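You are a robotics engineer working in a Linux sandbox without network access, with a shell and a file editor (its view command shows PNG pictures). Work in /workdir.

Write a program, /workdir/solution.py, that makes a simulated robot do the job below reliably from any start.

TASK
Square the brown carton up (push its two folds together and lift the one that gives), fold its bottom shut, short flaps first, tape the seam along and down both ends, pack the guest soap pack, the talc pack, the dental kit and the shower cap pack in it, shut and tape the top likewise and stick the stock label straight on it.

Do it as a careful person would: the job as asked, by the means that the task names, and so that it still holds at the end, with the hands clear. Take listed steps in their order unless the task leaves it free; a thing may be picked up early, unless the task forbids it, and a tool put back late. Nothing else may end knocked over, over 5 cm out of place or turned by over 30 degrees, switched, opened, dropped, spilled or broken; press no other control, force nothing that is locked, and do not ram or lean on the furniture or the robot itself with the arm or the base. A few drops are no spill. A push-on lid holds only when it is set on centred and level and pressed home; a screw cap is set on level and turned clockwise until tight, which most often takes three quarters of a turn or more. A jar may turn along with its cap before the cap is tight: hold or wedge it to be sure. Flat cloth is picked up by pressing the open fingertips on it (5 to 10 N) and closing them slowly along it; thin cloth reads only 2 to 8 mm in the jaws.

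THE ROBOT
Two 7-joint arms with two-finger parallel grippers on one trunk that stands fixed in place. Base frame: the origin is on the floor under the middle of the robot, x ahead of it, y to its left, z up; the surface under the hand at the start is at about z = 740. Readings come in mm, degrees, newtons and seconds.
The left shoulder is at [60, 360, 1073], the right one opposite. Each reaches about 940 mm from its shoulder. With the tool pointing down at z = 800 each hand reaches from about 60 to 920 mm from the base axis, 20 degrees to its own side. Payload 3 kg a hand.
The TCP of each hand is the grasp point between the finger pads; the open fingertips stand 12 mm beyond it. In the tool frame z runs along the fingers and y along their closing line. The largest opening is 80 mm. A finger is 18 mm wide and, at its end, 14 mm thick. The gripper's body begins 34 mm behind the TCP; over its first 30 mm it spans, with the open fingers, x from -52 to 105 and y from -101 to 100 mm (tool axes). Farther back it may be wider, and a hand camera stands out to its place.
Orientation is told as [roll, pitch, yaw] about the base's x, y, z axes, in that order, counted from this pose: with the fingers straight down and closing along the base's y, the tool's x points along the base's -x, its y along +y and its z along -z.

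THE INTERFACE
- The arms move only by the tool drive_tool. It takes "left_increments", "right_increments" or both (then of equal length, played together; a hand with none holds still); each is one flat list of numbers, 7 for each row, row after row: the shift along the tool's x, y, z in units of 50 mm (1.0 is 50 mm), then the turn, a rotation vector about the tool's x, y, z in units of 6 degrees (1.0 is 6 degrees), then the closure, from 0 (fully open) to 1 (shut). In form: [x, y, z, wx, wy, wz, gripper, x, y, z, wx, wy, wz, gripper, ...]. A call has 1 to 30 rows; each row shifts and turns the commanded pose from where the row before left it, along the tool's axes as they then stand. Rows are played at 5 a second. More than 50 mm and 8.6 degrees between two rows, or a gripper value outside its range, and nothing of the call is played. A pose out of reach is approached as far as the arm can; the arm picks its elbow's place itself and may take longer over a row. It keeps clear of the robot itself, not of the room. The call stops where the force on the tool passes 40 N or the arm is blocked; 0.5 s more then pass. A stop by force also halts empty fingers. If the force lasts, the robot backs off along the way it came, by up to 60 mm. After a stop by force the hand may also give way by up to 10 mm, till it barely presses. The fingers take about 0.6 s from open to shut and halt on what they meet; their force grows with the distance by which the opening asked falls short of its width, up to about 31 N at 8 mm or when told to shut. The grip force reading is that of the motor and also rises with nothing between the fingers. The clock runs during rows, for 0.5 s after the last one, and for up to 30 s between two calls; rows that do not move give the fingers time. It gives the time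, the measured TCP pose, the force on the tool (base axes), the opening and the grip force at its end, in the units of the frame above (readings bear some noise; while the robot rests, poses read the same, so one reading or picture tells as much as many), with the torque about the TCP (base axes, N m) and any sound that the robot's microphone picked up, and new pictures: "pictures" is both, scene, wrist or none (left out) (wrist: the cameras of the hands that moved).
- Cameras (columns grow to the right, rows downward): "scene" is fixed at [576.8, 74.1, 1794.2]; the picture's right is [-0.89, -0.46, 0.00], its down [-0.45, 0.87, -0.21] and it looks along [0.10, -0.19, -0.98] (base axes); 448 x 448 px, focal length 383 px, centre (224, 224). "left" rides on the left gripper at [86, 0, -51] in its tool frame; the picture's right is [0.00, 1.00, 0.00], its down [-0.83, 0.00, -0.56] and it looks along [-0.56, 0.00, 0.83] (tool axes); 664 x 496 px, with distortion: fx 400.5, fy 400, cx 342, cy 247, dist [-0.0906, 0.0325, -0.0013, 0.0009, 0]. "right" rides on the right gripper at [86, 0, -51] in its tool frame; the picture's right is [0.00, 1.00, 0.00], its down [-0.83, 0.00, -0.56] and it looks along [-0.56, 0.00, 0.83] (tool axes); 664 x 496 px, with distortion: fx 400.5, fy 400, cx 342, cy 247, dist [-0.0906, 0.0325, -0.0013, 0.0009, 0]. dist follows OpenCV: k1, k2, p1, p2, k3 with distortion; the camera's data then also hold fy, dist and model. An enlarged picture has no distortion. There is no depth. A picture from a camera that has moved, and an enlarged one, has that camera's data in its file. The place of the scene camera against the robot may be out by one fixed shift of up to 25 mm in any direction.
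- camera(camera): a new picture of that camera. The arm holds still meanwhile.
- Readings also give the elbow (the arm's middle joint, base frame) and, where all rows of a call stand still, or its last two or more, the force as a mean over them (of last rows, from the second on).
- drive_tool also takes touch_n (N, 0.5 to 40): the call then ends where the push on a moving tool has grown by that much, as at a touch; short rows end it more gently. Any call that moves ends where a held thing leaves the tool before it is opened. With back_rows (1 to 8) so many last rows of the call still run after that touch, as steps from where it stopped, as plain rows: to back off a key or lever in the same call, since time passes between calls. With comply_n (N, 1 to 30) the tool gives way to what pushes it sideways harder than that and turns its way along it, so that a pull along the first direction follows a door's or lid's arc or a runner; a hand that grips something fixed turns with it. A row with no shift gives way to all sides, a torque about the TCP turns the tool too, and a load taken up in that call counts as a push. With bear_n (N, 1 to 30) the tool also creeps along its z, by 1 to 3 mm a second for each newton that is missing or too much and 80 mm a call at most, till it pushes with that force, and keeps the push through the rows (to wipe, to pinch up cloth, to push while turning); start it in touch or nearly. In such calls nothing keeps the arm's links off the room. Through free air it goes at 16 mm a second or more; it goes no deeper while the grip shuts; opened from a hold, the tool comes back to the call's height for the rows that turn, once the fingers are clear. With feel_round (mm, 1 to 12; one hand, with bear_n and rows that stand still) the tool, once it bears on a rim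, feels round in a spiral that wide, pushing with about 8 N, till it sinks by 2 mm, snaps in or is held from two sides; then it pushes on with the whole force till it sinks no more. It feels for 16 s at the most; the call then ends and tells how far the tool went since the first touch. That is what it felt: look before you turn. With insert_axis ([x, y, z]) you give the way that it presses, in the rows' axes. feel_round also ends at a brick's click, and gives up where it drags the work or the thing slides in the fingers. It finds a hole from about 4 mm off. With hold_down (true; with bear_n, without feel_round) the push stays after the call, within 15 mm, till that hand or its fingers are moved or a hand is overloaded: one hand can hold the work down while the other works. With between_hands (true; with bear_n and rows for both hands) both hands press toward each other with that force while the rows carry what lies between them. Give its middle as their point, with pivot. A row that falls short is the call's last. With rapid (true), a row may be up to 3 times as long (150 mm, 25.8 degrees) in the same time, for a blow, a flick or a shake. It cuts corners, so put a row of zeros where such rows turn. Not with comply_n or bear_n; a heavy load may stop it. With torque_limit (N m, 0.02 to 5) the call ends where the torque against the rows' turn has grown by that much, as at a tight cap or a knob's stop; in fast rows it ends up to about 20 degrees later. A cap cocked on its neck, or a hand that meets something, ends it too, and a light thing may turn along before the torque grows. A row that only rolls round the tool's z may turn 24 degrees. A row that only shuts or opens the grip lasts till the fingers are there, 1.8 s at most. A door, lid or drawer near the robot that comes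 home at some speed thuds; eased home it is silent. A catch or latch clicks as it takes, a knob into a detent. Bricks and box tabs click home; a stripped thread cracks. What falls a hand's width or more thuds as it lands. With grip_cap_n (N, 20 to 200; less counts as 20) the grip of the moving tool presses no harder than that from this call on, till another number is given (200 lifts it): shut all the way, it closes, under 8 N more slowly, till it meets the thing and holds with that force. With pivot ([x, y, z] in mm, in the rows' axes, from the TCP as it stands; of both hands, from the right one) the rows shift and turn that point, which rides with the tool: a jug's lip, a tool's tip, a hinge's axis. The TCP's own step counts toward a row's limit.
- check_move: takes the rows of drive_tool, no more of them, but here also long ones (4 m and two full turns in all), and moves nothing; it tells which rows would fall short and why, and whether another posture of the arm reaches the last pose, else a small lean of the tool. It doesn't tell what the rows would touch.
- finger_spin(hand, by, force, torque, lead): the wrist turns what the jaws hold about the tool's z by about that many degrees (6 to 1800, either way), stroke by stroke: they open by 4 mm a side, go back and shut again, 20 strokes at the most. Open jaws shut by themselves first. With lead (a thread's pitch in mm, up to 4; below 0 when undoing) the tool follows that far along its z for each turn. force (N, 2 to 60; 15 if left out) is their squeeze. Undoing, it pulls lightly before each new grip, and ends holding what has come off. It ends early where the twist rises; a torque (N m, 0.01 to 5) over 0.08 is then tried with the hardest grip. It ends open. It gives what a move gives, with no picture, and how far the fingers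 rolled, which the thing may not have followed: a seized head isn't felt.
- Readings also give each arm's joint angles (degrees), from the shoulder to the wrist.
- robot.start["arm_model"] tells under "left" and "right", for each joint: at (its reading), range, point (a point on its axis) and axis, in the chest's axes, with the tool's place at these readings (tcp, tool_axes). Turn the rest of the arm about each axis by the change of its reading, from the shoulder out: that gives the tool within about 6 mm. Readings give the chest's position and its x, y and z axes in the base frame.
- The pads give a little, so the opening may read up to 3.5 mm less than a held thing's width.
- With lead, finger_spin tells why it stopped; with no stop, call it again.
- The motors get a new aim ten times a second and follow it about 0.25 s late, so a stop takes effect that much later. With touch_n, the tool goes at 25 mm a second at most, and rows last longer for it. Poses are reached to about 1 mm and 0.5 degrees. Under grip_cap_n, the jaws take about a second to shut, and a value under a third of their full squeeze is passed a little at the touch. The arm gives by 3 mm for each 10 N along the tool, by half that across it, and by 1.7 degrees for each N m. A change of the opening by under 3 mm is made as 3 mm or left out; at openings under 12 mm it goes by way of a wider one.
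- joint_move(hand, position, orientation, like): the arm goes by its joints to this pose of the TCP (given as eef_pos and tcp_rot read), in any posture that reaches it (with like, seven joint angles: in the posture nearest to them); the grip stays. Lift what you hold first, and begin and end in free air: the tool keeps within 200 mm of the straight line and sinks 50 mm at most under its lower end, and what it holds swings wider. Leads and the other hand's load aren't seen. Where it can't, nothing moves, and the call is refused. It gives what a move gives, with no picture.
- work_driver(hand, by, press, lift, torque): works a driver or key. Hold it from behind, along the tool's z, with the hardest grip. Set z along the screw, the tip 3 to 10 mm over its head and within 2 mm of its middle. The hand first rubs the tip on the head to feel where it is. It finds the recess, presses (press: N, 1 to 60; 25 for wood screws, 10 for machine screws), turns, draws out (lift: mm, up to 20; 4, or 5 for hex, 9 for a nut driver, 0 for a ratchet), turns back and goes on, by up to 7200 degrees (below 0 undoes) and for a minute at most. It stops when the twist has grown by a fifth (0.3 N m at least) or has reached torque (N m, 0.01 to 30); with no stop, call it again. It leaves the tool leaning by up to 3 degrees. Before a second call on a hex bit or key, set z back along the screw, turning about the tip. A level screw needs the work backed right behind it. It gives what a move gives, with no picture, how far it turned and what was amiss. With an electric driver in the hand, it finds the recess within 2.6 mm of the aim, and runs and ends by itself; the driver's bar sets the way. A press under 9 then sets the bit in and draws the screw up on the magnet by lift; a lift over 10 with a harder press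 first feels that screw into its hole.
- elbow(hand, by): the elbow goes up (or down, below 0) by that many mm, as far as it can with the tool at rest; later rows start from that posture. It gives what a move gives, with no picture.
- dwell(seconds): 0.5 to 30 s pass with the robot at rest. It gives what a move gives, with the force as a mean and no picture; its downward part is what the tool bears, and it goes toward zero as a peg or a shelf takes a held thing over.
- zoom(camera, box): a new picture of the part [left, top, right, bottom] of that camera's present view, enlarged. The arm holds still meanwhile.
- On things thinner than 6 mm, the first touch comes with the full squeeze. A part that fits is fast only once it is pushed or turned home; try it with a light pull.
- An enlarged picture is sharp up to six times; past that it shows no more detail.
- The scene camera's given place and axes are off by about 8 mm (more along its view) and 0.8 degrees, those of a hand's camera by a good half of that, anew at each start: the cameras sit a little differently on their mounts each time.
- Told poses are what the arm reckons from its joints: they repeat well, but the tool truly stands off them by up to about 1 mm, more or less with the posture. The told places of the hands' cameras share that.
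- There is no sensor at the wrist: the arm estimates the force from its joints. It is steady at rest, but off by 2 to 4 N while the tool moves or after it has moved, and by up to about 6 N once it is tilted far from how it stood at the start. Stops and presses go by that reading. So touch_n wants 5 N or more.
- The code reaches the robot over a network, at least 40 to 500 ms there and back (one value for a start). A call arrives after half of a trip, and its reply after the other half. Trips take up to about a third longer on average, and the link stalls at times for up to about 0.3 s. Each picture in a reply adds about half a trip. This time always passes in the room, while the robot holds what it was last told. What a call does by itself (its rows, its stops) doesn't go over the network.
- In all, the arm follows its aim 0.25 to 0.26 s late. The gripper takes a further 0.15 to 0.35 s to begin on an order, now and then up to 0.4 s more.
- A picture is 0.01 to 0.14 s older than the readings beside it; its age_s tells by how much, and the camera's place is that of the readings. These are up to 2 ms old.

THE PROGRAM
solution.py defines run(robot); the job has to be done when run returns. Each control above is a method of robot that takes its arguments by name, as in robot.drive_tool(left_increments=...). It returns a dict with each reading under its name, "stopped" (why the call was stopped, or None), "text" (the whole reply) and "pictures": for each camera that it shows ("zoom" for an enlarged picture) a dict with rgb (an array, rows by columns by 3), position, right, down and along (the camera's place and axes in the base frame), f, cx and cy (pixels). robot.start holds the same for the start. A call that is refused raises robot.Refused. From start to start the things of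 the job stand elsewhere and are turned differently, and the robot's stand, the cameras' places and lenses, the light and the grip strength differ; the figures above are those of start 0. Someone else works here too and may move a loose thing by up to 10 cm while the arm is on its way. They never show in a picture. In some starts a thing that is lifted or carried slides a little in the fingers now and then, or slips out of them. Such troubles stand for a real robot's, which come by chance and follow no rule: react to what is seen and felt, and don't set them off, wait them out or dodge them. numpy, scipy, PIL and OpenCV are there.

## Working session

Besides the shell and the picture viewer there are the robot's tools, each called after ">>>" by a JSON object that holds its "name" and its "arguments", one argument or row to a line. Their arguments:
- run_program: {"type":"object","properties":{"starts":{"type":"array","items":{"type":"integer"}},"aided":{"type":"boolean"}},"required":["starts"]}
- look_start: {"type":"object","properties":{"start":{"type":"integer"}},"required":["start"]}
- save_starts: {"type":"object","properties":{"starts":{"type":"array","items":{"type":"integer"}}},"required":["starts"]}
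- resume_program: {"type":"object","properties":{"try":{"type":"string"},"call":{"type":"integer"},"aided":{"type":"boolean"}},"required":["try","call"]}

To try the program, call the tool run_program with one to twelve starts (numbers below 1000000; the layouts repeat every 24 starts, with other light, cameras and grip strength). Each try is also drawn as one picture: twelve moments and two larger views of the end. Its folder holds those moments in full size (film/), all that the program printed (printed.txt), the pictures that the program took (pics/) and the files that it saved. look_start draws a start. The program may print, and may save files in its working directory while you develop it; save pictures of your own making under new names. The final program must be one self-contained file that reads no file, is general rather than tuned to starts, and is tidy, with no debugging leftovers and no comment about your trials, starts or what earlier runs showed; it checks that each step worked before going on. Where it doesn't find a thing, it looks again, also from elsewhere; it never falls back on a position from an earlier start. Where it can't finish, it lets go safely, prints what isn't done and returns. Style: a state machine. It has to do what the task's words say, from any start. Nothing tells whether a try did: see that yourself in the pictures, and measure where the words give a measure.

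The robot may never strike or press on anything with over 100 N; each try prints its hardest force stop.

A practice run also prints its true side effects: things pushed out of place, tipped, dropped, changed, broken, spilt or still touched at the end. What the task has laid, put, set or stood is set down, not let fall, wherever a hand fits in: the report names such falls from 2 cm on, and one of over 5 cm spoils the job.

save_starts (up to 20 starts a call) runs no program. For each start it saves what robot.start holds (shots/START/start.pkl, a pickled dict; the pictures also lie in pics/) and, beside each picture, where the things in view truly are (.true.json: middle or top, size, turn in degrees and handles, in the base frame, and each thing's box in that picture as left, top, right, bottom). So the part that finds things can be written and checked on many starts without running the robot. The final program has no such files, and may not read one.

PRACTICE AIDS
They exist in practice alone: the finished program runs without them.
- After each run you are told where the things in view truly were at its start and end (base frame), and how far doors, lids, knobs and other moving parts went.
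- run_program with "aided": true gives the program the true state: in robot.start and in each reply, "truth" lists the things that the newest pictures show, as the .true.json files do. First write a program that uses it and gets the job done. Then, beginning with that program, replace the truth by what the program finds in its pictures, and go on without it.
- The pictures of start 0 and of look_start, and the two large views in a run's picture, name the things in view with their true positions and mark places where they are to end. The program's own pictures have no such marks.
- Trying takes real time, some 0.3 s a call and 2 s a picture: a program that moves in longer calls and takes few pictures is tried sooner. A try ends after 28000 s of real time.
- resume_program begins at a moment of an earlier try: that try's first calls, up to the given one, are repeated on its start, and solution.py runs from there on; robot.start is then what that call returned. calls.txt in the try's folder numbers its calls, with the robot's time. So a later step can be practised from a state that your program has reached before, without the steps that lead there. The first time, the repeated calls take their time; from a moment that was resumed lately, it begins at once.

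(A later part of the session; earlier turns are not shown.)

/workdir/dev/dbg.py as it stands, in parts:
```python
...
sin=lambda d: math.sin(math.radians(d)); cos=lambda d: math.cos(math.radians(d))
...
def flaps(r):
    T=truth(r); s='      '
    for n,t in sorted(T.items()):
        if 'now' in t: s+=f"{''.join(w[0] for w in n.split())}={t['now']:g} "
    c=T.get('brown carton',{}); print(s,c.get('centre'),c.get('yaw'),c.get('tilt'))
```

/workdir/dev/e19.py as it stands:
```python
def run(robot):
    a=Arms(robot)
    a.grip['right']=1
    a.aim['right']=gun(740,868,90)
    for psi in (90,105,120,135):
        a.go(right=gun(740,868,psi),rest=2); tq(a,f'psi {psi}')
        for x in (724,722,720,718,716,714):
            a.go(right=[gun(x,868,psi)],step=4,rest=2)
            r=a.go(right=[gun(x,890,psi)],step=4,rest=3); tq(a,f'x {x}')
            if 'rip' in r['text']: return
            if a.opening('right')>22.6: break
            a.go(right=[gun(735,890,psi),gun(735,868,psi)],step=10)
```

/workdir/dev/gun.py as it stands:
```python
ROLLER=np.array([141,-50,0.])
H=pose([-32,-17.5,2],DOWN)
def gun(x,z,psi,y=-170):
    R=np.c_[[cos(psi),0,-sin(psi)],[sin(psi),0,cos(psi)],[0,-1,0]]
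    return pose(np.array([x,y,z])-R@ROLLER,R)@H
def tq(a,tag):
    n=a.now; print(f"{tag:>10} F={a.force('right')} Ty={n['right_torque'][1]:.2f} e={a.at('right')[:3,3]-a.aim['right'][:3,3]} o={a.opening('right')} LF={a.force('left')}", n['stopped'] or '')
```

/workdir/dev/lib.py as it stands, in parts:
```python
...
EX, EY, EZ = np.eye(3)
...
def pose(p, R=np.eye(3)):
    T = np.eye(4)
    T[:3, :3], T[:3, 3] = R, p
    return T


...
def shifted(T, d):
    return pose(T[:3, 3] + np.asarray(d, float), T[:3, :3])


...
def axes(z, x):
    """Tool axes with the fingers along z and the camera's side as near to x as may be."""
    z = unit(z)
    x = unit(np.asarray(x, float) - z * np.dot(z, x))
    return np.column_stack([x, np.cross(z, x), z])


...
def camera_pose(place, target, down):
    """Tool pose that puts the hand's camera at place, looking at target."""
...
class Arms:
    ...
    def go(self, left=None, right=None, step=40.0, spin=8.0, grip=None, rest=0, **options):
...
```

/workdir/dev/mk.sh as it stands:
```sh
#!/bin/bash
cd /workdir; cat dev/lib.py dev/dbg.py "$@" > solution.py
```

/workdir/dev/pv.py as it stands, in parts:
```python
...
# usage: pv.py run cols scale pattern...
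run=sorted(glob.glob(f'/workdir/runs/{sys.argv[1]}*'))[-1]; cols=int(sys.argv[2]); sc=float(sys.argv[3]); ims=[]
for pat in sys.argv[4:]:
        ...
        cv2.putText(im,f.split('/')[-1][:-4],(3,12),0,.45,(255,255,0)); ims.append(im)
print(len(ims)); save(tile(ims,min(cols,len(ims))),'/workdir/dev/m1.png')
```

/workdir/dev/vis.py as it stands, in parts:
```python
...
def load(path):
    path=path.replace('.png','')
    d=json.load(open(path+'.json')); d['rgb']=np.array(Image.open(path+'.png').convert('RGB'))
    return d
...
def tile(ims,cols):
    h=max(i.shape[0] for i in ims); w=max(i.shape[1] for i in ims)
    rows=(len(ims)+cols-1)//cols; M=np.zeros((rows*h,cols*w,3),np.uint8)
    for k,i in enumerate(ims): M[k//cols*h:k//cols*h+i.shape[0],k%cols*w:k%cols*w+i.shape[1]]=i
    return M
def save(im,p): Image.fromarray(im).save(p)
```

>>> {"name": "resume_program", "arguments": {
  "try": "025_start6",
  "call": 90,
  "aided": true
}}

```text
start 6: the program ran to its end; ended at 232 s after 3 calls; force stops 0; side effects: gc carton back bottom is still touched; gc carton front bottom is still touched; gc gun is still touched; picture: runs/027_start6/film.png
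truly, at the start (base frame, mm): brown carton middle [594.0, -94.0, 742.0], turned -78.0 degrees; guest soap pack middle [638.0, 109.0, 756.0], turned 29.0 degrees; brown carton inside top [551.0, -104.0, 818.0], turned -78.0 degrees; talc pack middle [518.0, 127.0, 757.0], turned -121.0 degrees; dental kit middle [556.0, 240.0, 754.0], turned -16.0 degrees; shower cap pack middle [693.0, 293.0, 754.0], turned 89.0 degrees; stock label middle [818.0, 93.0, 815.0], turned -61.0 degrees; brown carton back bottom flap middle [538.0, -259.0, 751.0], turned to 0.0 degrees (shut 90.0, open 0.0); brown carton back wall middle [625.0, -241.0, 751.0], turned to 178.0 degrees (shut 90.0, open 0.0); brown carton front bottom flap middle [508.0, -113.0, 742.0], turned to 0.0 degrees (shut 90.0, open 0.0); brown carton left bottom flap middle [504.0, -78.0, 748.0], turned to 0.0 degrees (shut 90.0, open 0.0); brown carton left wall middle [587.0, -60.0, 748.0], turned to 2.0 degrees (shut 90.0, open 0.0); brown carton back top flap middle [712.0, -223.0, 751.0], turned to 0.0 degrees (shut 90.0, open 0.0); brown carton front top flap middle [681.0, -76.0, 742.0], turned to 0.0 degrees (shut 90.0, open 0.0); brown carton left top flap middle [670.0, -43.0, 748.0], turned to 0.0 degrees (shut 90.0, open 0.0); blue tape gun middle [701.0, -497.0, 769.0], turned 4.0 degrees
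truly, at the end (base frame, mm): brown carton middle [601.0, -94.0, 866.0], turned -180.0 degrees; guest soap pack middle [641.0, 117.0, 756.0], turned 21.0 degrees; brown carton inside top [601.0, -170.0, 911.0], turned -180.0 degrees; talc pack middle [512.0, 132.0, 757.0], turned -113.0 degrees; dental kit middle [556.0, 240.0, 754.0], turned -16.0 degrees; shower cap pack middle [693.0, 293.0, 754.0], turned 89.0 degrees; stock label middle [818.0, 93.0, 815.0], turned -61.0 degrees; brown carton right bottom flap middle [525.0, -172.0, 907.0], turned to 99.8 degrees (shut 90.0, open 0.0); blue tape gun middle [775.0, -169.0, 1028.0], turned -145.0 degrees; brown carton right wall middle [487.0, -171.0, 866.0], turned to 88.4 degrees (shut 90.0, open 0.0); brown carton back bottom flap middle [597.0, -209.0, 917.0], turned to 90.7 degrees (shut 90.0, open 0.0); brown carton front bottom flap middle [601.0, -132.0, 917.0], turned to 90.7 degrees (shut 90.0, open 0.0); brown carton back wall middle [597.0, -247.0, 866.0], turned to 91.6 degrees (shut 90.0, open 0.0); brown carton right top flap middle [487.0, -171.0, 781.0], turned to -0.0 degrees (shut 90.0, open 0.0); brown carton left bottom flap middle [673.0, -169.0, 906.0], turned to 100.3 degrees (shut 90.0, open 0.0); brown carton front top flap middle [601.0, -94.0, 778.0], turned to 0.2 degrees (shut 90.0, open 0.0)
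truly, parts that move: brown carton back bottom flap turns from 90 (shut) to 0 (open) degrees: 0 at the start, 0 to 90.7 on the way, 90.7 at the end; brown carton back wall turns from 90 (shut) to 0 (open) degrees: 178 at the start, 91.6 to 178 on the way, 91.6 at the end; brown carton front bottom flap turns from 90 (shut) to 0 (open) degrees: 0 at the start, 0 to 90.7 on the way, 90.7 at the end; brown carton left bottom flap turns from 90 (shut) to 0 (open) degrees: 0 at the start, 0 to 100.4 on the way, 100.3 at the end; brown carton left wall turns from 90 (shut) to 0 (open) degrees: 2 at the start, 2 to 88.4 on the way, 88.4 at the end; brown carton back top flap turns from 90 (shut) to 0 (open) degrees: 0 at the start, 0 to 1.3 on the way, 1.2 at the end; brown carton front top flap turns from 90 (shut) to 0 (open) degrees: 0 at the start, 0 to 0.5 on the way, 0.2 at the end; brown carton left top flap turns from 90 (shut) to 0 (open) degrees: 0 at the start, 0 to 0 on the way, 0 at the end
    psi 90 F=[-1.3 -0.  -4.8] Ty=0.20 e=[ 0.8  0.6 -1.3] o=22.0 LF=[-1.8 -0.6 15.2] 
     x 724 F=[ 0.6 -0.5 -5.7] Ty=-0.14 e=[ 1.5  0.7 -1.2] o=22.0 LF=[-1.8 -0.7 15.2]
```

```bash
cd /workdir; sed -i "s/if 'rip' in r\['text'\]/if 'heard' in r['text']/" dev/e19.py; dev/mk.sh dev/gun.py dev/e19.py
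```

```text
(no output)
```

>>> {"name": "resume_program", "arguments": {
  "try": "025_start6",
  "call": 90,
  "aided": true
}}

```text
start 6: the program ran to its end; ended at 250 s after 12 calls; force stops 0; side effects: gc carton back bottom is still touched; gc carton front bottom is still touched; gc gun is still touched; picture: runs/028_start6/film.png
truly, at the start (base frame, mm): brown carton middle [594.0, -94.0, 742.0], turned -78.0 degrees; guest soap pack middle [638.0, 109.0, 756.0], turned 29.0 degrees; brown carton inside top [551.0, -104.0, 818.0], turned -78.0 degrees; talc pack middle [518.0, 127.0, 757.0], turned -121.0 degrees; dental kit middle [556.0, 240.0, 754.0], turned -16.0 degrees; shower cap pack middle [693.0, 293.0, 754.0], turned 89.0 degrees; stock label middle [818.0, 93.0, 815.0], turned -61.0 degrees; brown carton back bottom flap middle [538.0, -259.0, 751.0], turned to 0.0 degrees (shut 90.0, open 0.0); brown carton back wall middle [625.0, -241.0, 751.0], turned to 178.0 degrees (shut 90.0, open 0.0); brown carton front bottom flap middle [508.0, -113.0, 742.0], turned to 0.0 degrees (shut 90.0, open 0.0); brown carton left bottom flap middle [504.0, -78.0, 748.0], turned to 0.0 degrees (shut 90.0, open 0.0); brown carton left wall middle [587.0, -60.0, 748.0], turned to 2.0 degrees (shut 90.0, open 0.0); brown carton back top flap middle [712.0, -223.0, 751.0], turned to 0.0 degrees (shut 90.0, open 0.0); brown carton front top flap middle [681.0, -76.0, 742.0], turned to 0.0 degrees (shut 90.0, open 0.0); brown carton left top flap middle [670.0, -43.0, 748.0], turned to 0.0 degrees (shut 90.0, open 0.0); blue tape gun middle [701.0, -497.0, 769.0], turned 4.0 degrees
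truly, at the end (base frame, mm): brown carton middle [600.0, -94.0, 867.0], turned -180.0 degrees; guest soap pack middle [641.0, 117.0, 756.0], turned 21.0 degrees; brown carton inside top [601.0, -171.0, 911.0], turned -180.0 degrees; talc pack middle [512.0, 132.0, 757.0], turned -113.0 degrees; dental kit middle [556.0, 240.0, 754.0], turned -16.0 degrees; shower cap pack middle [693.0, 293.0, 754.0], turned 89.0 degrees; stock label middle [818.0, 93.0, 815.0], turned -61.0 degrees; brown carton right bottom flap middle [524.0, -172.0, 907.0], turned to 99.8 degrees (shut 90.0, open 0.0); blue tape gun middle [771.0, -170.0, 1030.0], turned -3.0 degrees; brown carton right wall middle [487.0, -171.0, 866.0], turned to 88.4 degrees (shut 90.0, open 0.0); brown carton back bottom flap middle [597.0, -209.0, 917.0], turned to 90.7 degrees (shut 90.0, open 0.0); brown carton front bottom flap middle [601.0, -132.0, 917.0], turned to 90.7 degrees (shut 90.0, open 0.0); brown carton back wall middle [597.0, -247.0, 867.0], turned to 91.6 degrees (shut 90.0, open 0.0); brown carton right top flap middle [487.0, -171.0, 781.0], turned to -0.0 degrees (shut 90.0, open 0.0); brown carton left bottom flap middle [673.0, -169.0, 906.0], turned to 100.3 degrees (shut 90.0, open 0.0); brown carton front top flap middle [601.0, -94.0, 778.0], turned to 0.1 degrees (shut 90.0, open 0.0)
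truly, parts that move: brown carton back bottom flap turns from 90 (shut) to 0 (open) degrees: 0 at the start, 0 to 90.7 on the way, 90.7 at the end; brown carton back wall turns from 90 (shut) to 0 (open) degrees: 178 at the start, 91.6 to 178 on the way, 91.6 at the end; brown carton front bottom flap turns from 90 (shut) to 0 (open) degrees: 0 at the start, 0 to 90.7 on the way, 90.7 at the end; brown carton left bottom flap turns from 90 (shut) to 0 (open) degrees: 0 at the start, 0 to 100.4 on the way, 100.3 at the end; brown carton left wall turns from 90 (shut) to 0 (open) degrees: 2 at the start, 2 to 88.4 on the way, 88.4 at the end; brown carton back top flap turns from 90 (shut) to 0 (open) degrees: 0 at the start, 0 to 1.3 on the way, 1.3 at the end; brown carton front top flap turns from 90 (shut) to 0 (open) degrees: 0 at the start, 0 to 0.1 on the way, 0.1 at the end; brown carton left top flap turns from 90 (shut) to 0 (open) degrees: 0 at the start, 0 to 0 on the way, 0 at the end
    psi 90 F=[-1.3 -0.  -4.8] Ty=0.20 e=[ 0.8  0.6 -1.3] o=22.0 LF=[-1.8 -0.6 15.2] 
     x 724 F=[ 0.6 -0.5 -5.7] Ty=-0.14 e=[ 1.5  0.7 -1.2] o=22.0 LF=[-1.8 -0.7 15.2] 
     x 722 F=[ 0.6 -0.5 -6.4] Ty=-0.17 e=[ 1.5  0.1 -0.5] o=22.0 LF=[-1.9 -0.7 15.3] 
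     x 720 F=[ 1.5  0.3 -6. ] Ty=-0.38 e=[2.4 0.  0.6] o=22.0 LF=[-2.3 -0.5 15.4] 
     TEXT heard: rip
     x 718 F=[ 2.2 -0.5 -6.3] Ty=-0.57 e=[ 1.8 -0.3  0.4] o=22.0 LF=[-3.4 -0.1 15.5]
```

```bash
cd /workdir; cat >> dev/gun.py <<'E'
def pressed(x,z,t,psi,F):
    """roller centre x,z; surface normal at angle t from +x toward +z"""
    n=np.array([cos(t),sin(t)]); s=np.array([cos(psi+10.7),-sin(psi+10.7)]); p=np.array([s[1],-s[0]])
    d=(np.outer(s,s)/3+np.outer(p,p)/.75)@n*F
    return gun(x-d[0],z-d[1],psi)
E
cat > dev/e20.py <<'E'
def run(robot):
    a=Arms(robot)
    a.grip['right']=1; a.grip['left']=.5
    a.aim['right']=gun(718,890,90)
    a.go(right=[pressed(725.5,z,0,90,6) for z in (893,913)],step=5,rest=2); tq(a,'wall')
    for t0 in (0,30,60):
        a.go(right=[pressed(705+20.5*cos(t),913+20.5*sin(t),t,90-t/9,np.interp(t,[0,45,90],[6,7,11])) for t in t0+np.array([10,20,30])],step=4,rest=2); tq(a,f'round {t0+30}')
    a.go(right=pressed(630,933.5,90,80,11),step=8,rest=2); tq(a,'top')
    R=axes([0,-sin(45),-cos(45)],EY)
    side=lambda z: pose(np.array([620,-170+55,z])-R@[0,0,4],R)
    a.go(left=[shifted(a.aim['left'],[-10,0,40]),shifted(a.aim['left'],[-10,150,80]),shifted(side(960),[0,40,20]),side(945)],grip={'left':0})
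    a.go(left=side(924),step=5,rest=2); tq(a,'left on')
    for x,p,F in ((580,65,9),(530,45,7),(493,30,7)):
        a.go(right=pressed(x,933.5,90,p,F),step=8,spin=3,rest=2); tq(a,f'top {x}')
    for t0 in (90,120,150):
        a.go(right=[pressed(493+20.5*cos(t),913+20.5*sin(t),t,np.interp(t,[90,180],[30,10]),7) for t in t0+np.array([10,20,30])],step=4,rest=2); tq(a,f'round {t0+30}')
    for z in (900,880,862):
        a.go(right=pressed(472.5,z,180,10,7),step=5,rest=2); tq(a,f'z {z}')
    for p in (20,30,36,42,48,54):
        a.go(right=pressed(472.5-max(0,p-42)*.4,862,180,p,5),spin=2,rest=2); tq(a,f'psi {p}')
    a.go(right=gun(440,862,50),step=5,rest=2); tq(a,'away')
    a.go(right=gun(400,900,50),step=10,rest=2); tq(a,'away')
    a.go(left=shifted(a.aim['left'],[0,100,100]))
    a.go(left=camera_pose([400,60,1080],[520,-170,900],[0,0,-1]),pictures='wrist')
    a.go(left=camera_pose([790,-20,1120],[700,-170,900],[0,0,-1]),pictures='both'); flaps(a.now)
E
dev/mk.sh dev/gun.py dev/e20.py; tail -1 runs/028_start6/calls.txt
```

```text
102 250.3 s drive_tool
```

>>> {"name": "resume_program", "arguments": {
  "try": "028_start6",
  "call": 102,
  "aided": true
}}

```text
start 6: the program ran to its end; ended at 323 s after 27 calls; force stops 0; side effects: gc gun is still touched; picture: runs/029_start6/film.png
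truly, at the start (base frame, mm): brown carton middle [594.0, -94.0, 742.0], turned -78.0 degrees; guest soap pack middle [638.0, 109.0, 756.0], turned 29.0 degrees; brown carton inside top [551.0, -104.0, 818.0], turned -78.0 degrees; talc pack middle [518.0, 127.0, 757.0], turned -121.0 degrees; dental kit middle [556.0, 240.0, 754.0], turned -16.0 degrees; shower cap pack middle [693.0, 293.0, 754.0], turned 89.0 degrees; stock label middle [818.0, 93.0, 815.0], turned -61.0 degrees; brown carton back bottom flap middle [538.0, -259.0, 751.0], turned to 0.0 degrees (shut 90.0, open 0.0); brown carton back wall middle [625.0, -241.0, 751.0], turned to 178.0 degrees (shut 90.0, open 0.0); brown carton front bottom flap middle [508.0, -113.0, 742.0], turned to 0.0 degrees (shut 90.0, open 0.0); brown carton left bottom flap middle [504.0, -78.0, 748.0], turned to 0.0 degrees (shut 90.0, open 0.0); brown carton left wall middle [587.0, -60.0, 748.0], turned to 2.0 degrees (shut 90.0, open 0.0); brown carton back top flap middle [712.0, -223.0, 751.0], turned to 0.0 degrees (shut 90.0, open 0.0); brown carton front top flap middle [681.0, -76.0, 742.0], turned to 0.0 degrees (shut 90.0, open 0.0); brown carton left top flap middle [670.0, -43.0, 748.0], turned to 0.0 degrees (shut 90.0, open 0.0); blue tape gun middle [701.0, -497.0, 769.0], turned 4.0 degrees
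truly, at the end (base frame, mm): brown carton middle [599.0, -80.0, 866.0], turned -178.0 degrees; guest soap pack middle [641.0, 117.0, 756.0], turned 21.0 degrees; brown carton inside top [602.0, -156.0, 911.0], turned -178.0 degrees; talc pack middle [512.0, 132.0, 757.0], turned -113.0 degrees; dental kit middle [556.0, 240.0, 754.0], turned -16.0 degrees; shower cap pack middle [693.0, 293.0, 754.0], turned 89.0 degrees; blue tape gun middle [354.0, -164.0, 1036.0], turned 17.0 degrees; brown carton left bottom flap middle [676.0, -154.0, 906.0], turned to 100.3 degrees (shut 90.0, open 0.0); brown carton left wall middle [714.0, -153.0, 866.0], turned to 89.8 degrees (shut 90.0, open 0.0); brown carton front bottom flap middle [601.0, -118.0, 916.0], turned to 91.0 degrees (shut 90.0, open 0.0); brown carton back bottom flap middle [603.0, -195.0, 917.0], turned to 90.6 degrees (shut 90.0, open 0.0); brown carton right bottom flap middle [528.0, -159.0, 907.0], turned to 99.8 degrees (shut 90.0, open 0.0); brown carton left top flap middle [714.0, -153.0, 782.0], turned to 0.0 degrees (shut 90.0, open 0.0); brown carton front top flap middle [599.0, -81.0, 778.0], turned to 1.4 degrees (shut 90.0, open 0.0); brown carton back wall middle [604.0, -233.0, 866.0], turned to 90.2 degrees (shut 90.0, open 0.0); label feeder middle [840.0, 106.0, 777.0], turned -61.0 degrees
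truly, parts that move: brown carton back bottom flap turns from 90 (shut) to 0 (open) degrees: 0 at the start, 0 to 90.7 on the way, 90.6 at the end; brown carton back wall turns from 90 (shut) to 0 (open) degrees: 178 at the start, 90.2 to 178 on the way, 90.2 at the end; brown carton front bottom flap turns from 90 (shut) to 0 (open) degrees: 0 at the start, 0 to 91 on the way, 91 at the end; brown carton left bottom flap turns from 90 (shut) to 0 (open) degrees: 0 at the start, 0 to 100.4 on the way, 100.3 at the end; brown carton left wall turns from 90 (shut) to 0 (open) degrees: 2 at the start, 2 to 89.8 on the way, 89.8 at the end; brown carton back top flap turns from 90 (shut) to 0 (open) degrees: 0 at the start, 0 to 1.4 on the way, 1.3 at the end; brown carton front top flap turns from 90 (shut) to 0 (open) degrees: 0 at the start, 0 to 1.9 on the way, 1.4 at the end; brown carton left top flap turns from 90 (shut) to 0 (open) degrees: 0 at the start, 0 to 0 on the way, 0 at the end
     TEXT heard: rip
      wall F=[ 2.4  0.2 -6.1] Ty=-0.52 e=[1.7 0.3 0.6] o=22.0 LF=[-4.  -0.  15.6] 
     TEXT heard: rip
  round 30 F=[ 2.3 -1.  -3.2] Ty=-0.35 e=[1.9 0.5 1.7] o=22.0 LF=[-3.3 -0.7 15.3] 
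  round 60 F=[ 1.7 -0.2 -2.6] Ty=-0.26 e=[1.6 0.1 1.6] o=22.0 LF=[-3.  -0.8 15.3] 
  round 90 F=[1.3 0.1 1.9] Ty=-0.06 e=[1.4 0.5 2.6] o=22.0 LF=[-2.8 -0.9 15.2] 
     TEXT heard: rip, rip
       top F=[0.8 0.3 3.3] Ty=0.14 e=[1.  1.4 3.1] o=22.0 LF=[-2.6 -1.1 15.1] 
   left on F=[-1.3 -0.6  3.1] Ty=0.05 e=[0.1 0.9 2.9] o=22.0 LF=[-4.3 -1.1 29. ] 
     TEXT heard: rip, rip
   top 580 F=[-0.1  0.9  2.6] Ty=-0.02 e=[0.1 1.4 2.4] o=22.0 LF=[-4.2 -1.1 29. ] 
     TEXT heard: rip
   top 530 F=[-0.5 -0.1 -0.1] Ty=-0.30 e=[0.4 1.5 2.1] o=22.0 LF=[-4.2 -1.1 29. ] 
     TEXT heard: rip
   top 493 F=[-1.6 -0.5 -0. ] Ty=-0.39 e=[0.3 1.7 2.1] o=22.0 LF=[-4.  -1.1 29. ] 
 round 120 F=[-2.9 -0.9  0.9] Ty=-0.19 e=[-0.1  1.8  2.5] o=22.0 LF=[-3.5 -1.2 29. ] 
 round 150 F=[-2.8 -0.3 -0.1] Ty=-0.09 e=[-0.1  1.9  2.4] o=22.0 LF=[-3.5 -1.2 29.1] 
 round 180 F=[-6.8  0.2  3.2] Ty=-0.50 e=[-0.9  2.3  3.1] o=22.0 LF=[-3.2 -1.1 28.8] 
     z 900 F=[-12.3   0.7   5.9] Ty=-0.74 e=[-2.7  2.5  3.2] o=23.5 LF=[-2.4 -1.3 28.4] 
     z 880 F=[-17.2  -0.5   7.9] Ty=-1.34 e=[-3.5  2.2  3.9] o=25.5 LF=[ 1.  -0.9 26.9] 
     z 862 F=[-20.1  -2.6  10.5] Ty=-2.10 e=[-3.8  1.7  4.7] o=27.2 LF=[ 4.1  0.2 26.1] 
    psi 20 F=[-3.4 -0.9  4.4] Ty=-1.53 e=[1.8 1.5 4.6] o=29.2 LF=[ 3.8 -0.6 26.7] 
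    psi 30 F=[-2.  -0.3  6.3] Ty=-1.59 e=[1.2 2.4 4.5] o=30.0 LF=[ 3.9 -0.8 26.6] 
    psi 36 F=[-4.  -0.7  7.2] Ty=-1.73 e=[1.1 1.9 5. ] o=30.5 LF=[ 3.9 -0.8 26.6] 
    psi 42 F=[-3.6 -1.4  8.2] Ty=-2.00 e=[1.8 1.8 5.3] o=31.2 LF=[ 3.8 -0.7 26.6] 
    psi 48 F=[-3.9 -0.3 10.4] Ty=-1.86 e=[1.8 1.5 6. ] o=32.5 LF=[ 3.8 -0.6 26.5] 
    psi 54 F=[-4.9 -0.8 12.8] Ty=-2.26 e=[2.1 1.3 6.8] o=33.8 LF=[ 3.9 -0.2 26.4] 
      away F=[ 0.5 -0.7  7.7] Ty=-1.65 e=[3.  1.7 5.5] o=34.0 LF=[ 3.6 -1.1 26.7] 
     TEXT heard: snap
      away F=[-0.6  0.2 -4.7] Ty=0.37 e=[3.6 1.6 1.7] o=22.0 LF=[ 3.3 -1.6 26.7] 
     TEXT left hand out of reach, approached as far as the arm can: row 10 (row 10: the arm is stretched; short by 30.0 mm and 5.0 degrees)
     SHORT left 32 6 [9.6, 72.6, 19.6, 29.8, 50.6, 92.4, 77.8]
      bbf=90.6 bw=90.2 fbf=91 ftf=1.4 lbf=100.3 ltf=0 lw=89.8 rbf=99.8  [599.0, -80.0, 866.0] -178.0 90
```

```bash
cd /workdir/dev; cat > last.py <<'E'
# usage: last.py run n cols [crop l t r b scale for scene]
from vis import *
import glob,sys
run=sorted(glob.glob(f'/workdir/runs/{sys.argv[1]}*'))[-1]; n=int(sys.argv[2]); cols=int(sys.argv[3])
fs=sorted(glob.glob(run+'/pics/*.png'),key=lambda f:(int(f.split('/')[-1].split('_')[0]),f))[-n:]
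ims=[]
for f in fs:
    c=load(f); im=c['rgb']
    if 'scene' in f:
        if len(sys.argv)>4:
            l,t,r,b=map(int,sys.argv[4:8]); im=im[t:b,l:r]
        s=496/im.shape[0]; im=cv2.resize(im,None,fx=s,fy=s,interpolation=cv2.INTER_CUBIC)
    else:
        g=im.astype(float); g=g/np.percentile(g.reshape(-1,3),97,axis=0)*230; im=g.clip(0,255).astype(np.uint8)
    im=np.ascontiguousarray(im); cv2.putText(im,f.split('/')[-1][:-4],(3,12),0,.45,(255,255,0)); ims.append(im)
save(tile(ims,cols),'/workdir/dev/m1.png')
E
python3 last.py 029 3 3 180 180 400 400
```

```text
(no output)
```

View /workdir/dev/m1.png

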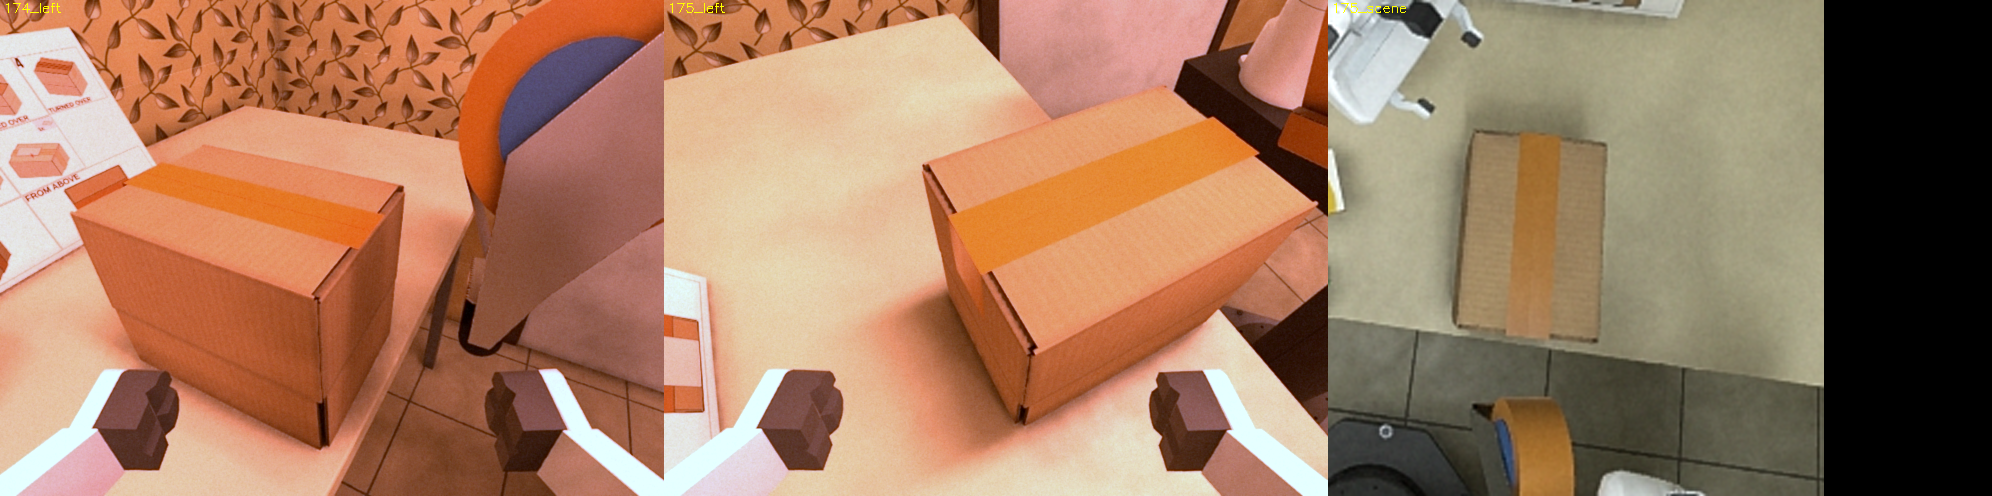

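```bash
cd /workdir; ls; ls dev; cat dev/mk.sh; cat dev/lib.py
```

```text
dev
pics
runs
shots
solution.py
start0
base0.py
dbg.py
e1.py
e10.py
e11.py
e12.py
e13.py
e14.py
e15.py
e16.py
e17.py
e18.py
e19.py
e2.py
e20.py
e3.py
e4.py
e5.py
e6.py
e7.py
e8.py
e9.py
gun.py
kin.py
last.py
lay.py
lib.py
m1.png
m2.png
mk.sh
mont.py
pv.py
r_000_left.png
r_000_right.png
r_000_scene.png
r_001_right.png
r_002_zoom.png
r_003_right.png
r_003_zoom.png
r_004_right.png
r_005_right.png
r_006_right.png
r_008_right.png
r_011_right.png
r_012_left.png
r_013_left.png
r_014_left.png
r_017_left.png
r_018_right.png
r_018_scene.png
r_019_left.png
r_020_left.png
vis.py
#!/bin/bash
cd /workdir; cat dev/lib.py dev/dbg.py "$@" > solution.py
import math
import numpy as np
import cv2
from scipy.spatial.transform import Rotation as Rot

DOWN = np.diag([-1.0, 1.0, -1.0])
HANDS = ("left", "right")
EX, EY, EZ = np.eye(3)
SIDE = {"left": 1, "right": -1}
SHOULDER = {"left": np.array([60.0, 360, 1073]), "right": np.array([60.0, -360, 1073])}
CAM_AT = np.array([86.0, 0.0, -51.0])


def unit(v):
    v = np.asarray(v, float)
    return v / np.linalg.norm(v)


def turn(axis, degrees):
    return Rot.from_rotvec(unit(axis) * math.radians(degrees)).as_matrix()


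def pose(p, R=np.eye(3)):
    T = np.eye(4)
    T[:3, :3], T[:3, 3] = R, p
    return T


def inv(T):
    return pose(-T[:3, :3].T @ T[:3, 3], T[:3, :3].T)


def apply(T, points):
    return np.asarray(points, float) @ T[:3, :3].T + T[:3, 3]


def shifted(T, d):
    return pose(T[:3, 3] + np.asarray(d, float), T[:3, :3])


def rpy(r, p, y):
    return Rot.from_euler("xyz", [r, p, y], degrees=True).as_matrix() @ DOWN


def to_rpy(R):
    return Rot.from_matrix(R @ DOWN.T).as_euler("xyz", degrees=True)


def axes(z, x):
    """Tool axes with the fingers along z and the camera's side as near to x as may be."""
    z = unit(z)
    x = unit(np.asarray(x, float) - z * np.dot(z, x))
    return np.column_stack([x, np.cross(z, x), z])


def gap(A, B):
    return (np.linalg.norm(A[:3, 3] - B[:3, 3]),
            math.degrees(Rot.from_matrix(A[:3, :3].T @ B[:3, :3]).magnitude()))


def blend(A, B, s):
    rv = Rot.from_matrix(A[:3, :3].T @ B[:3, :3]).as_rotvec()
    return pose(A[:3, 3] + s * (B[:3, 3] - A[:3, 3]), A[:3, :3] @ Rot.from_rotvec(rv * s).as_matrix())


def tilt_and_twist(T, hand):
    """The tool's lean from straight down (a rotation vector) and its twist, unwrapped to suit the last joint."""
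    side = SIDE[hand]
    lean = np.cross(-EZ, T[:3, 2])
    lean = lean / max(np.linalg.norm(lean), 1e-9) * math.acos(np.clip(-T[2, 2], -1, 1))
    flat = Rot.from_rotvec(-lean).as_matrix() @ T[:3, :3] @ DOWN.T
    twist = math.degrees(math.atan2(flat[1, 0], flat[0, 0]))
    wrist = T[:3, 3] - 210 * T[:3, 2] - SHOULDER[hand]
    across = unit([-wrist[1], wrist[0], 0])
    sideways = math.degrees(lean @ np.cross(EZ, across))
    middle = math.degrees(math.atan2(wrist[1], wrist[0])) - 45 * side + sideways
    return lean, middle + (twist - middle + 180) % 360 - 180


def glide(A, B, hand):
    """The way from pose A to pose B, as a function of a share from 0 to 1."""
    (lean_a, twist_a), (lean_b, twist_b) = tilt_and_twist(A, hand), tilt_and_twist(B, hand)
    if gap(A, B)[1] < 30:
        return lambda s: blend(A, B, s)
    return lambda s: pose(A[:3, 3] + s * (B[:3, 3] - A[:3, 3]),
                          Rot.from_rotvec(lean_a + s * (lean_b - lean_a)).as_matrix()
                          @ turn(EZ, twist_a + s * (twist_b - twist_a)) @ DOWN)


def camera_pose(place, target, down):
    """Tool pose that puts the hand's camera at place, looking at target."""
    along = unit(np.asarray(target, float) - place)
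    down = unit(np.asarray(down, float) - along * np.dot(along, down))
    mount = np.column_stack([EY, unit([-0.83, 0, -0.56]), unit([-0.56, 0, 0.83])])
    R = np.column_stack([np.cross(down, along), down, along]) @ mount.T
    return pose(np.asarray(place, float) - R @ CAM_AT, R)


class Arms:
    def __init__(self, robot):
        self.robot = robot
        self.now = robot.start
        self.aim = {h: self.at(h) for h in HANDS}
        self.grip = {h: 0.0 if self.opening(h) > 78 else (1.0 if self.now[h + "_grip_force"] > 10 else 1 - self.opening(h) / 80) for h in HANDS}

    def at(self, hand):
        return pose(self.now[hand + "_eef_pos"], rpy(*self.now[hand + "_tcp_rot"]))

    def opening(self, hand):
        return self.now[hand + "_opening"]

    def force(self, hand):
        return np.array(self.now.get(hand + "_mean force", self.now[hand + "_contact_force"]), float)

    def rows(self, hand, path):
        out, last = [], self.aim[hand]
        for T, closure in path:
            step = inv(last) @ T
            out += list(step[:3, 3] / 50) + list(np.degrees(Rot.from_matrix(step[:3, :3]).as_rotvec()) / 6) + [closure]
            last = T
        return [float(v) for v in out]

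    def play(self, paths, pictures=None, **options):
        n = len(next(iter(paths.values())))
        for first in range(0, n, 30):
            part = {h: p[first:first + 30] for h, p in paths.items()}
            call = {h + "_increments": self.rows(h, p) for h, p in part.items()}
            if pictures and first + 30 >= n:
                call["pictures"] = pictures
            self.now = self.robot.drive_tool(**call, **options)
            short = "hand out of reach" in self.now["text"]
            for h, p in part.items():
                self.aim[h], self.grip[h] = p[-1]
                if self.now["stopped"] or "bear_n" in options or "comply_n" in options or short:
                    self.aim[h] = self.at(h)
            if self.now["stopped"] or short:
                break
        return self.now

    def go(self, left=None, right=None, step=40.0, spin=8.0, grip=None, rest=0, **options):
        goals = {h: (g if isinstance(g, list) else [g]) for h, g in zip(HANDS, (left, right)) if g is not None}
        grip = grip or {}
        paths = {h: [] for h in goals}
        last = {h: self.aim[h] for h in goals}
        for k in range(max(len(g) for g in goals.values())):
            to = {h: g[min(k, len(g) - 1)] for h, g in goals.items()}
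            ways = {h: glide(last[h], to[h], h) for h in goals}
            parts = [gap(way(i / 6), way((i + 1) / 6)) for way in ways.values() for i in range(6)]
            n = max(1, *(math.ceil(6 * max(d / step, a / spin) - 1e-6) for d, a in parts))
            for h in goals:
                paths[h] += [(ways[h]((i + 1) / n), grip.get(h, self.grip[h])) for i in range(n)]
            last = to
        for h in goals:
            paths[h] += [paths[h][-1]] * rest
        return self.play(paths, **options)

    def jaws(self, hand, width, rest=2, **options):
        return self.go(**{hand: self.aim[hand]}, grip={hand: 1 - width / 80}, rest=rest, **options)
```

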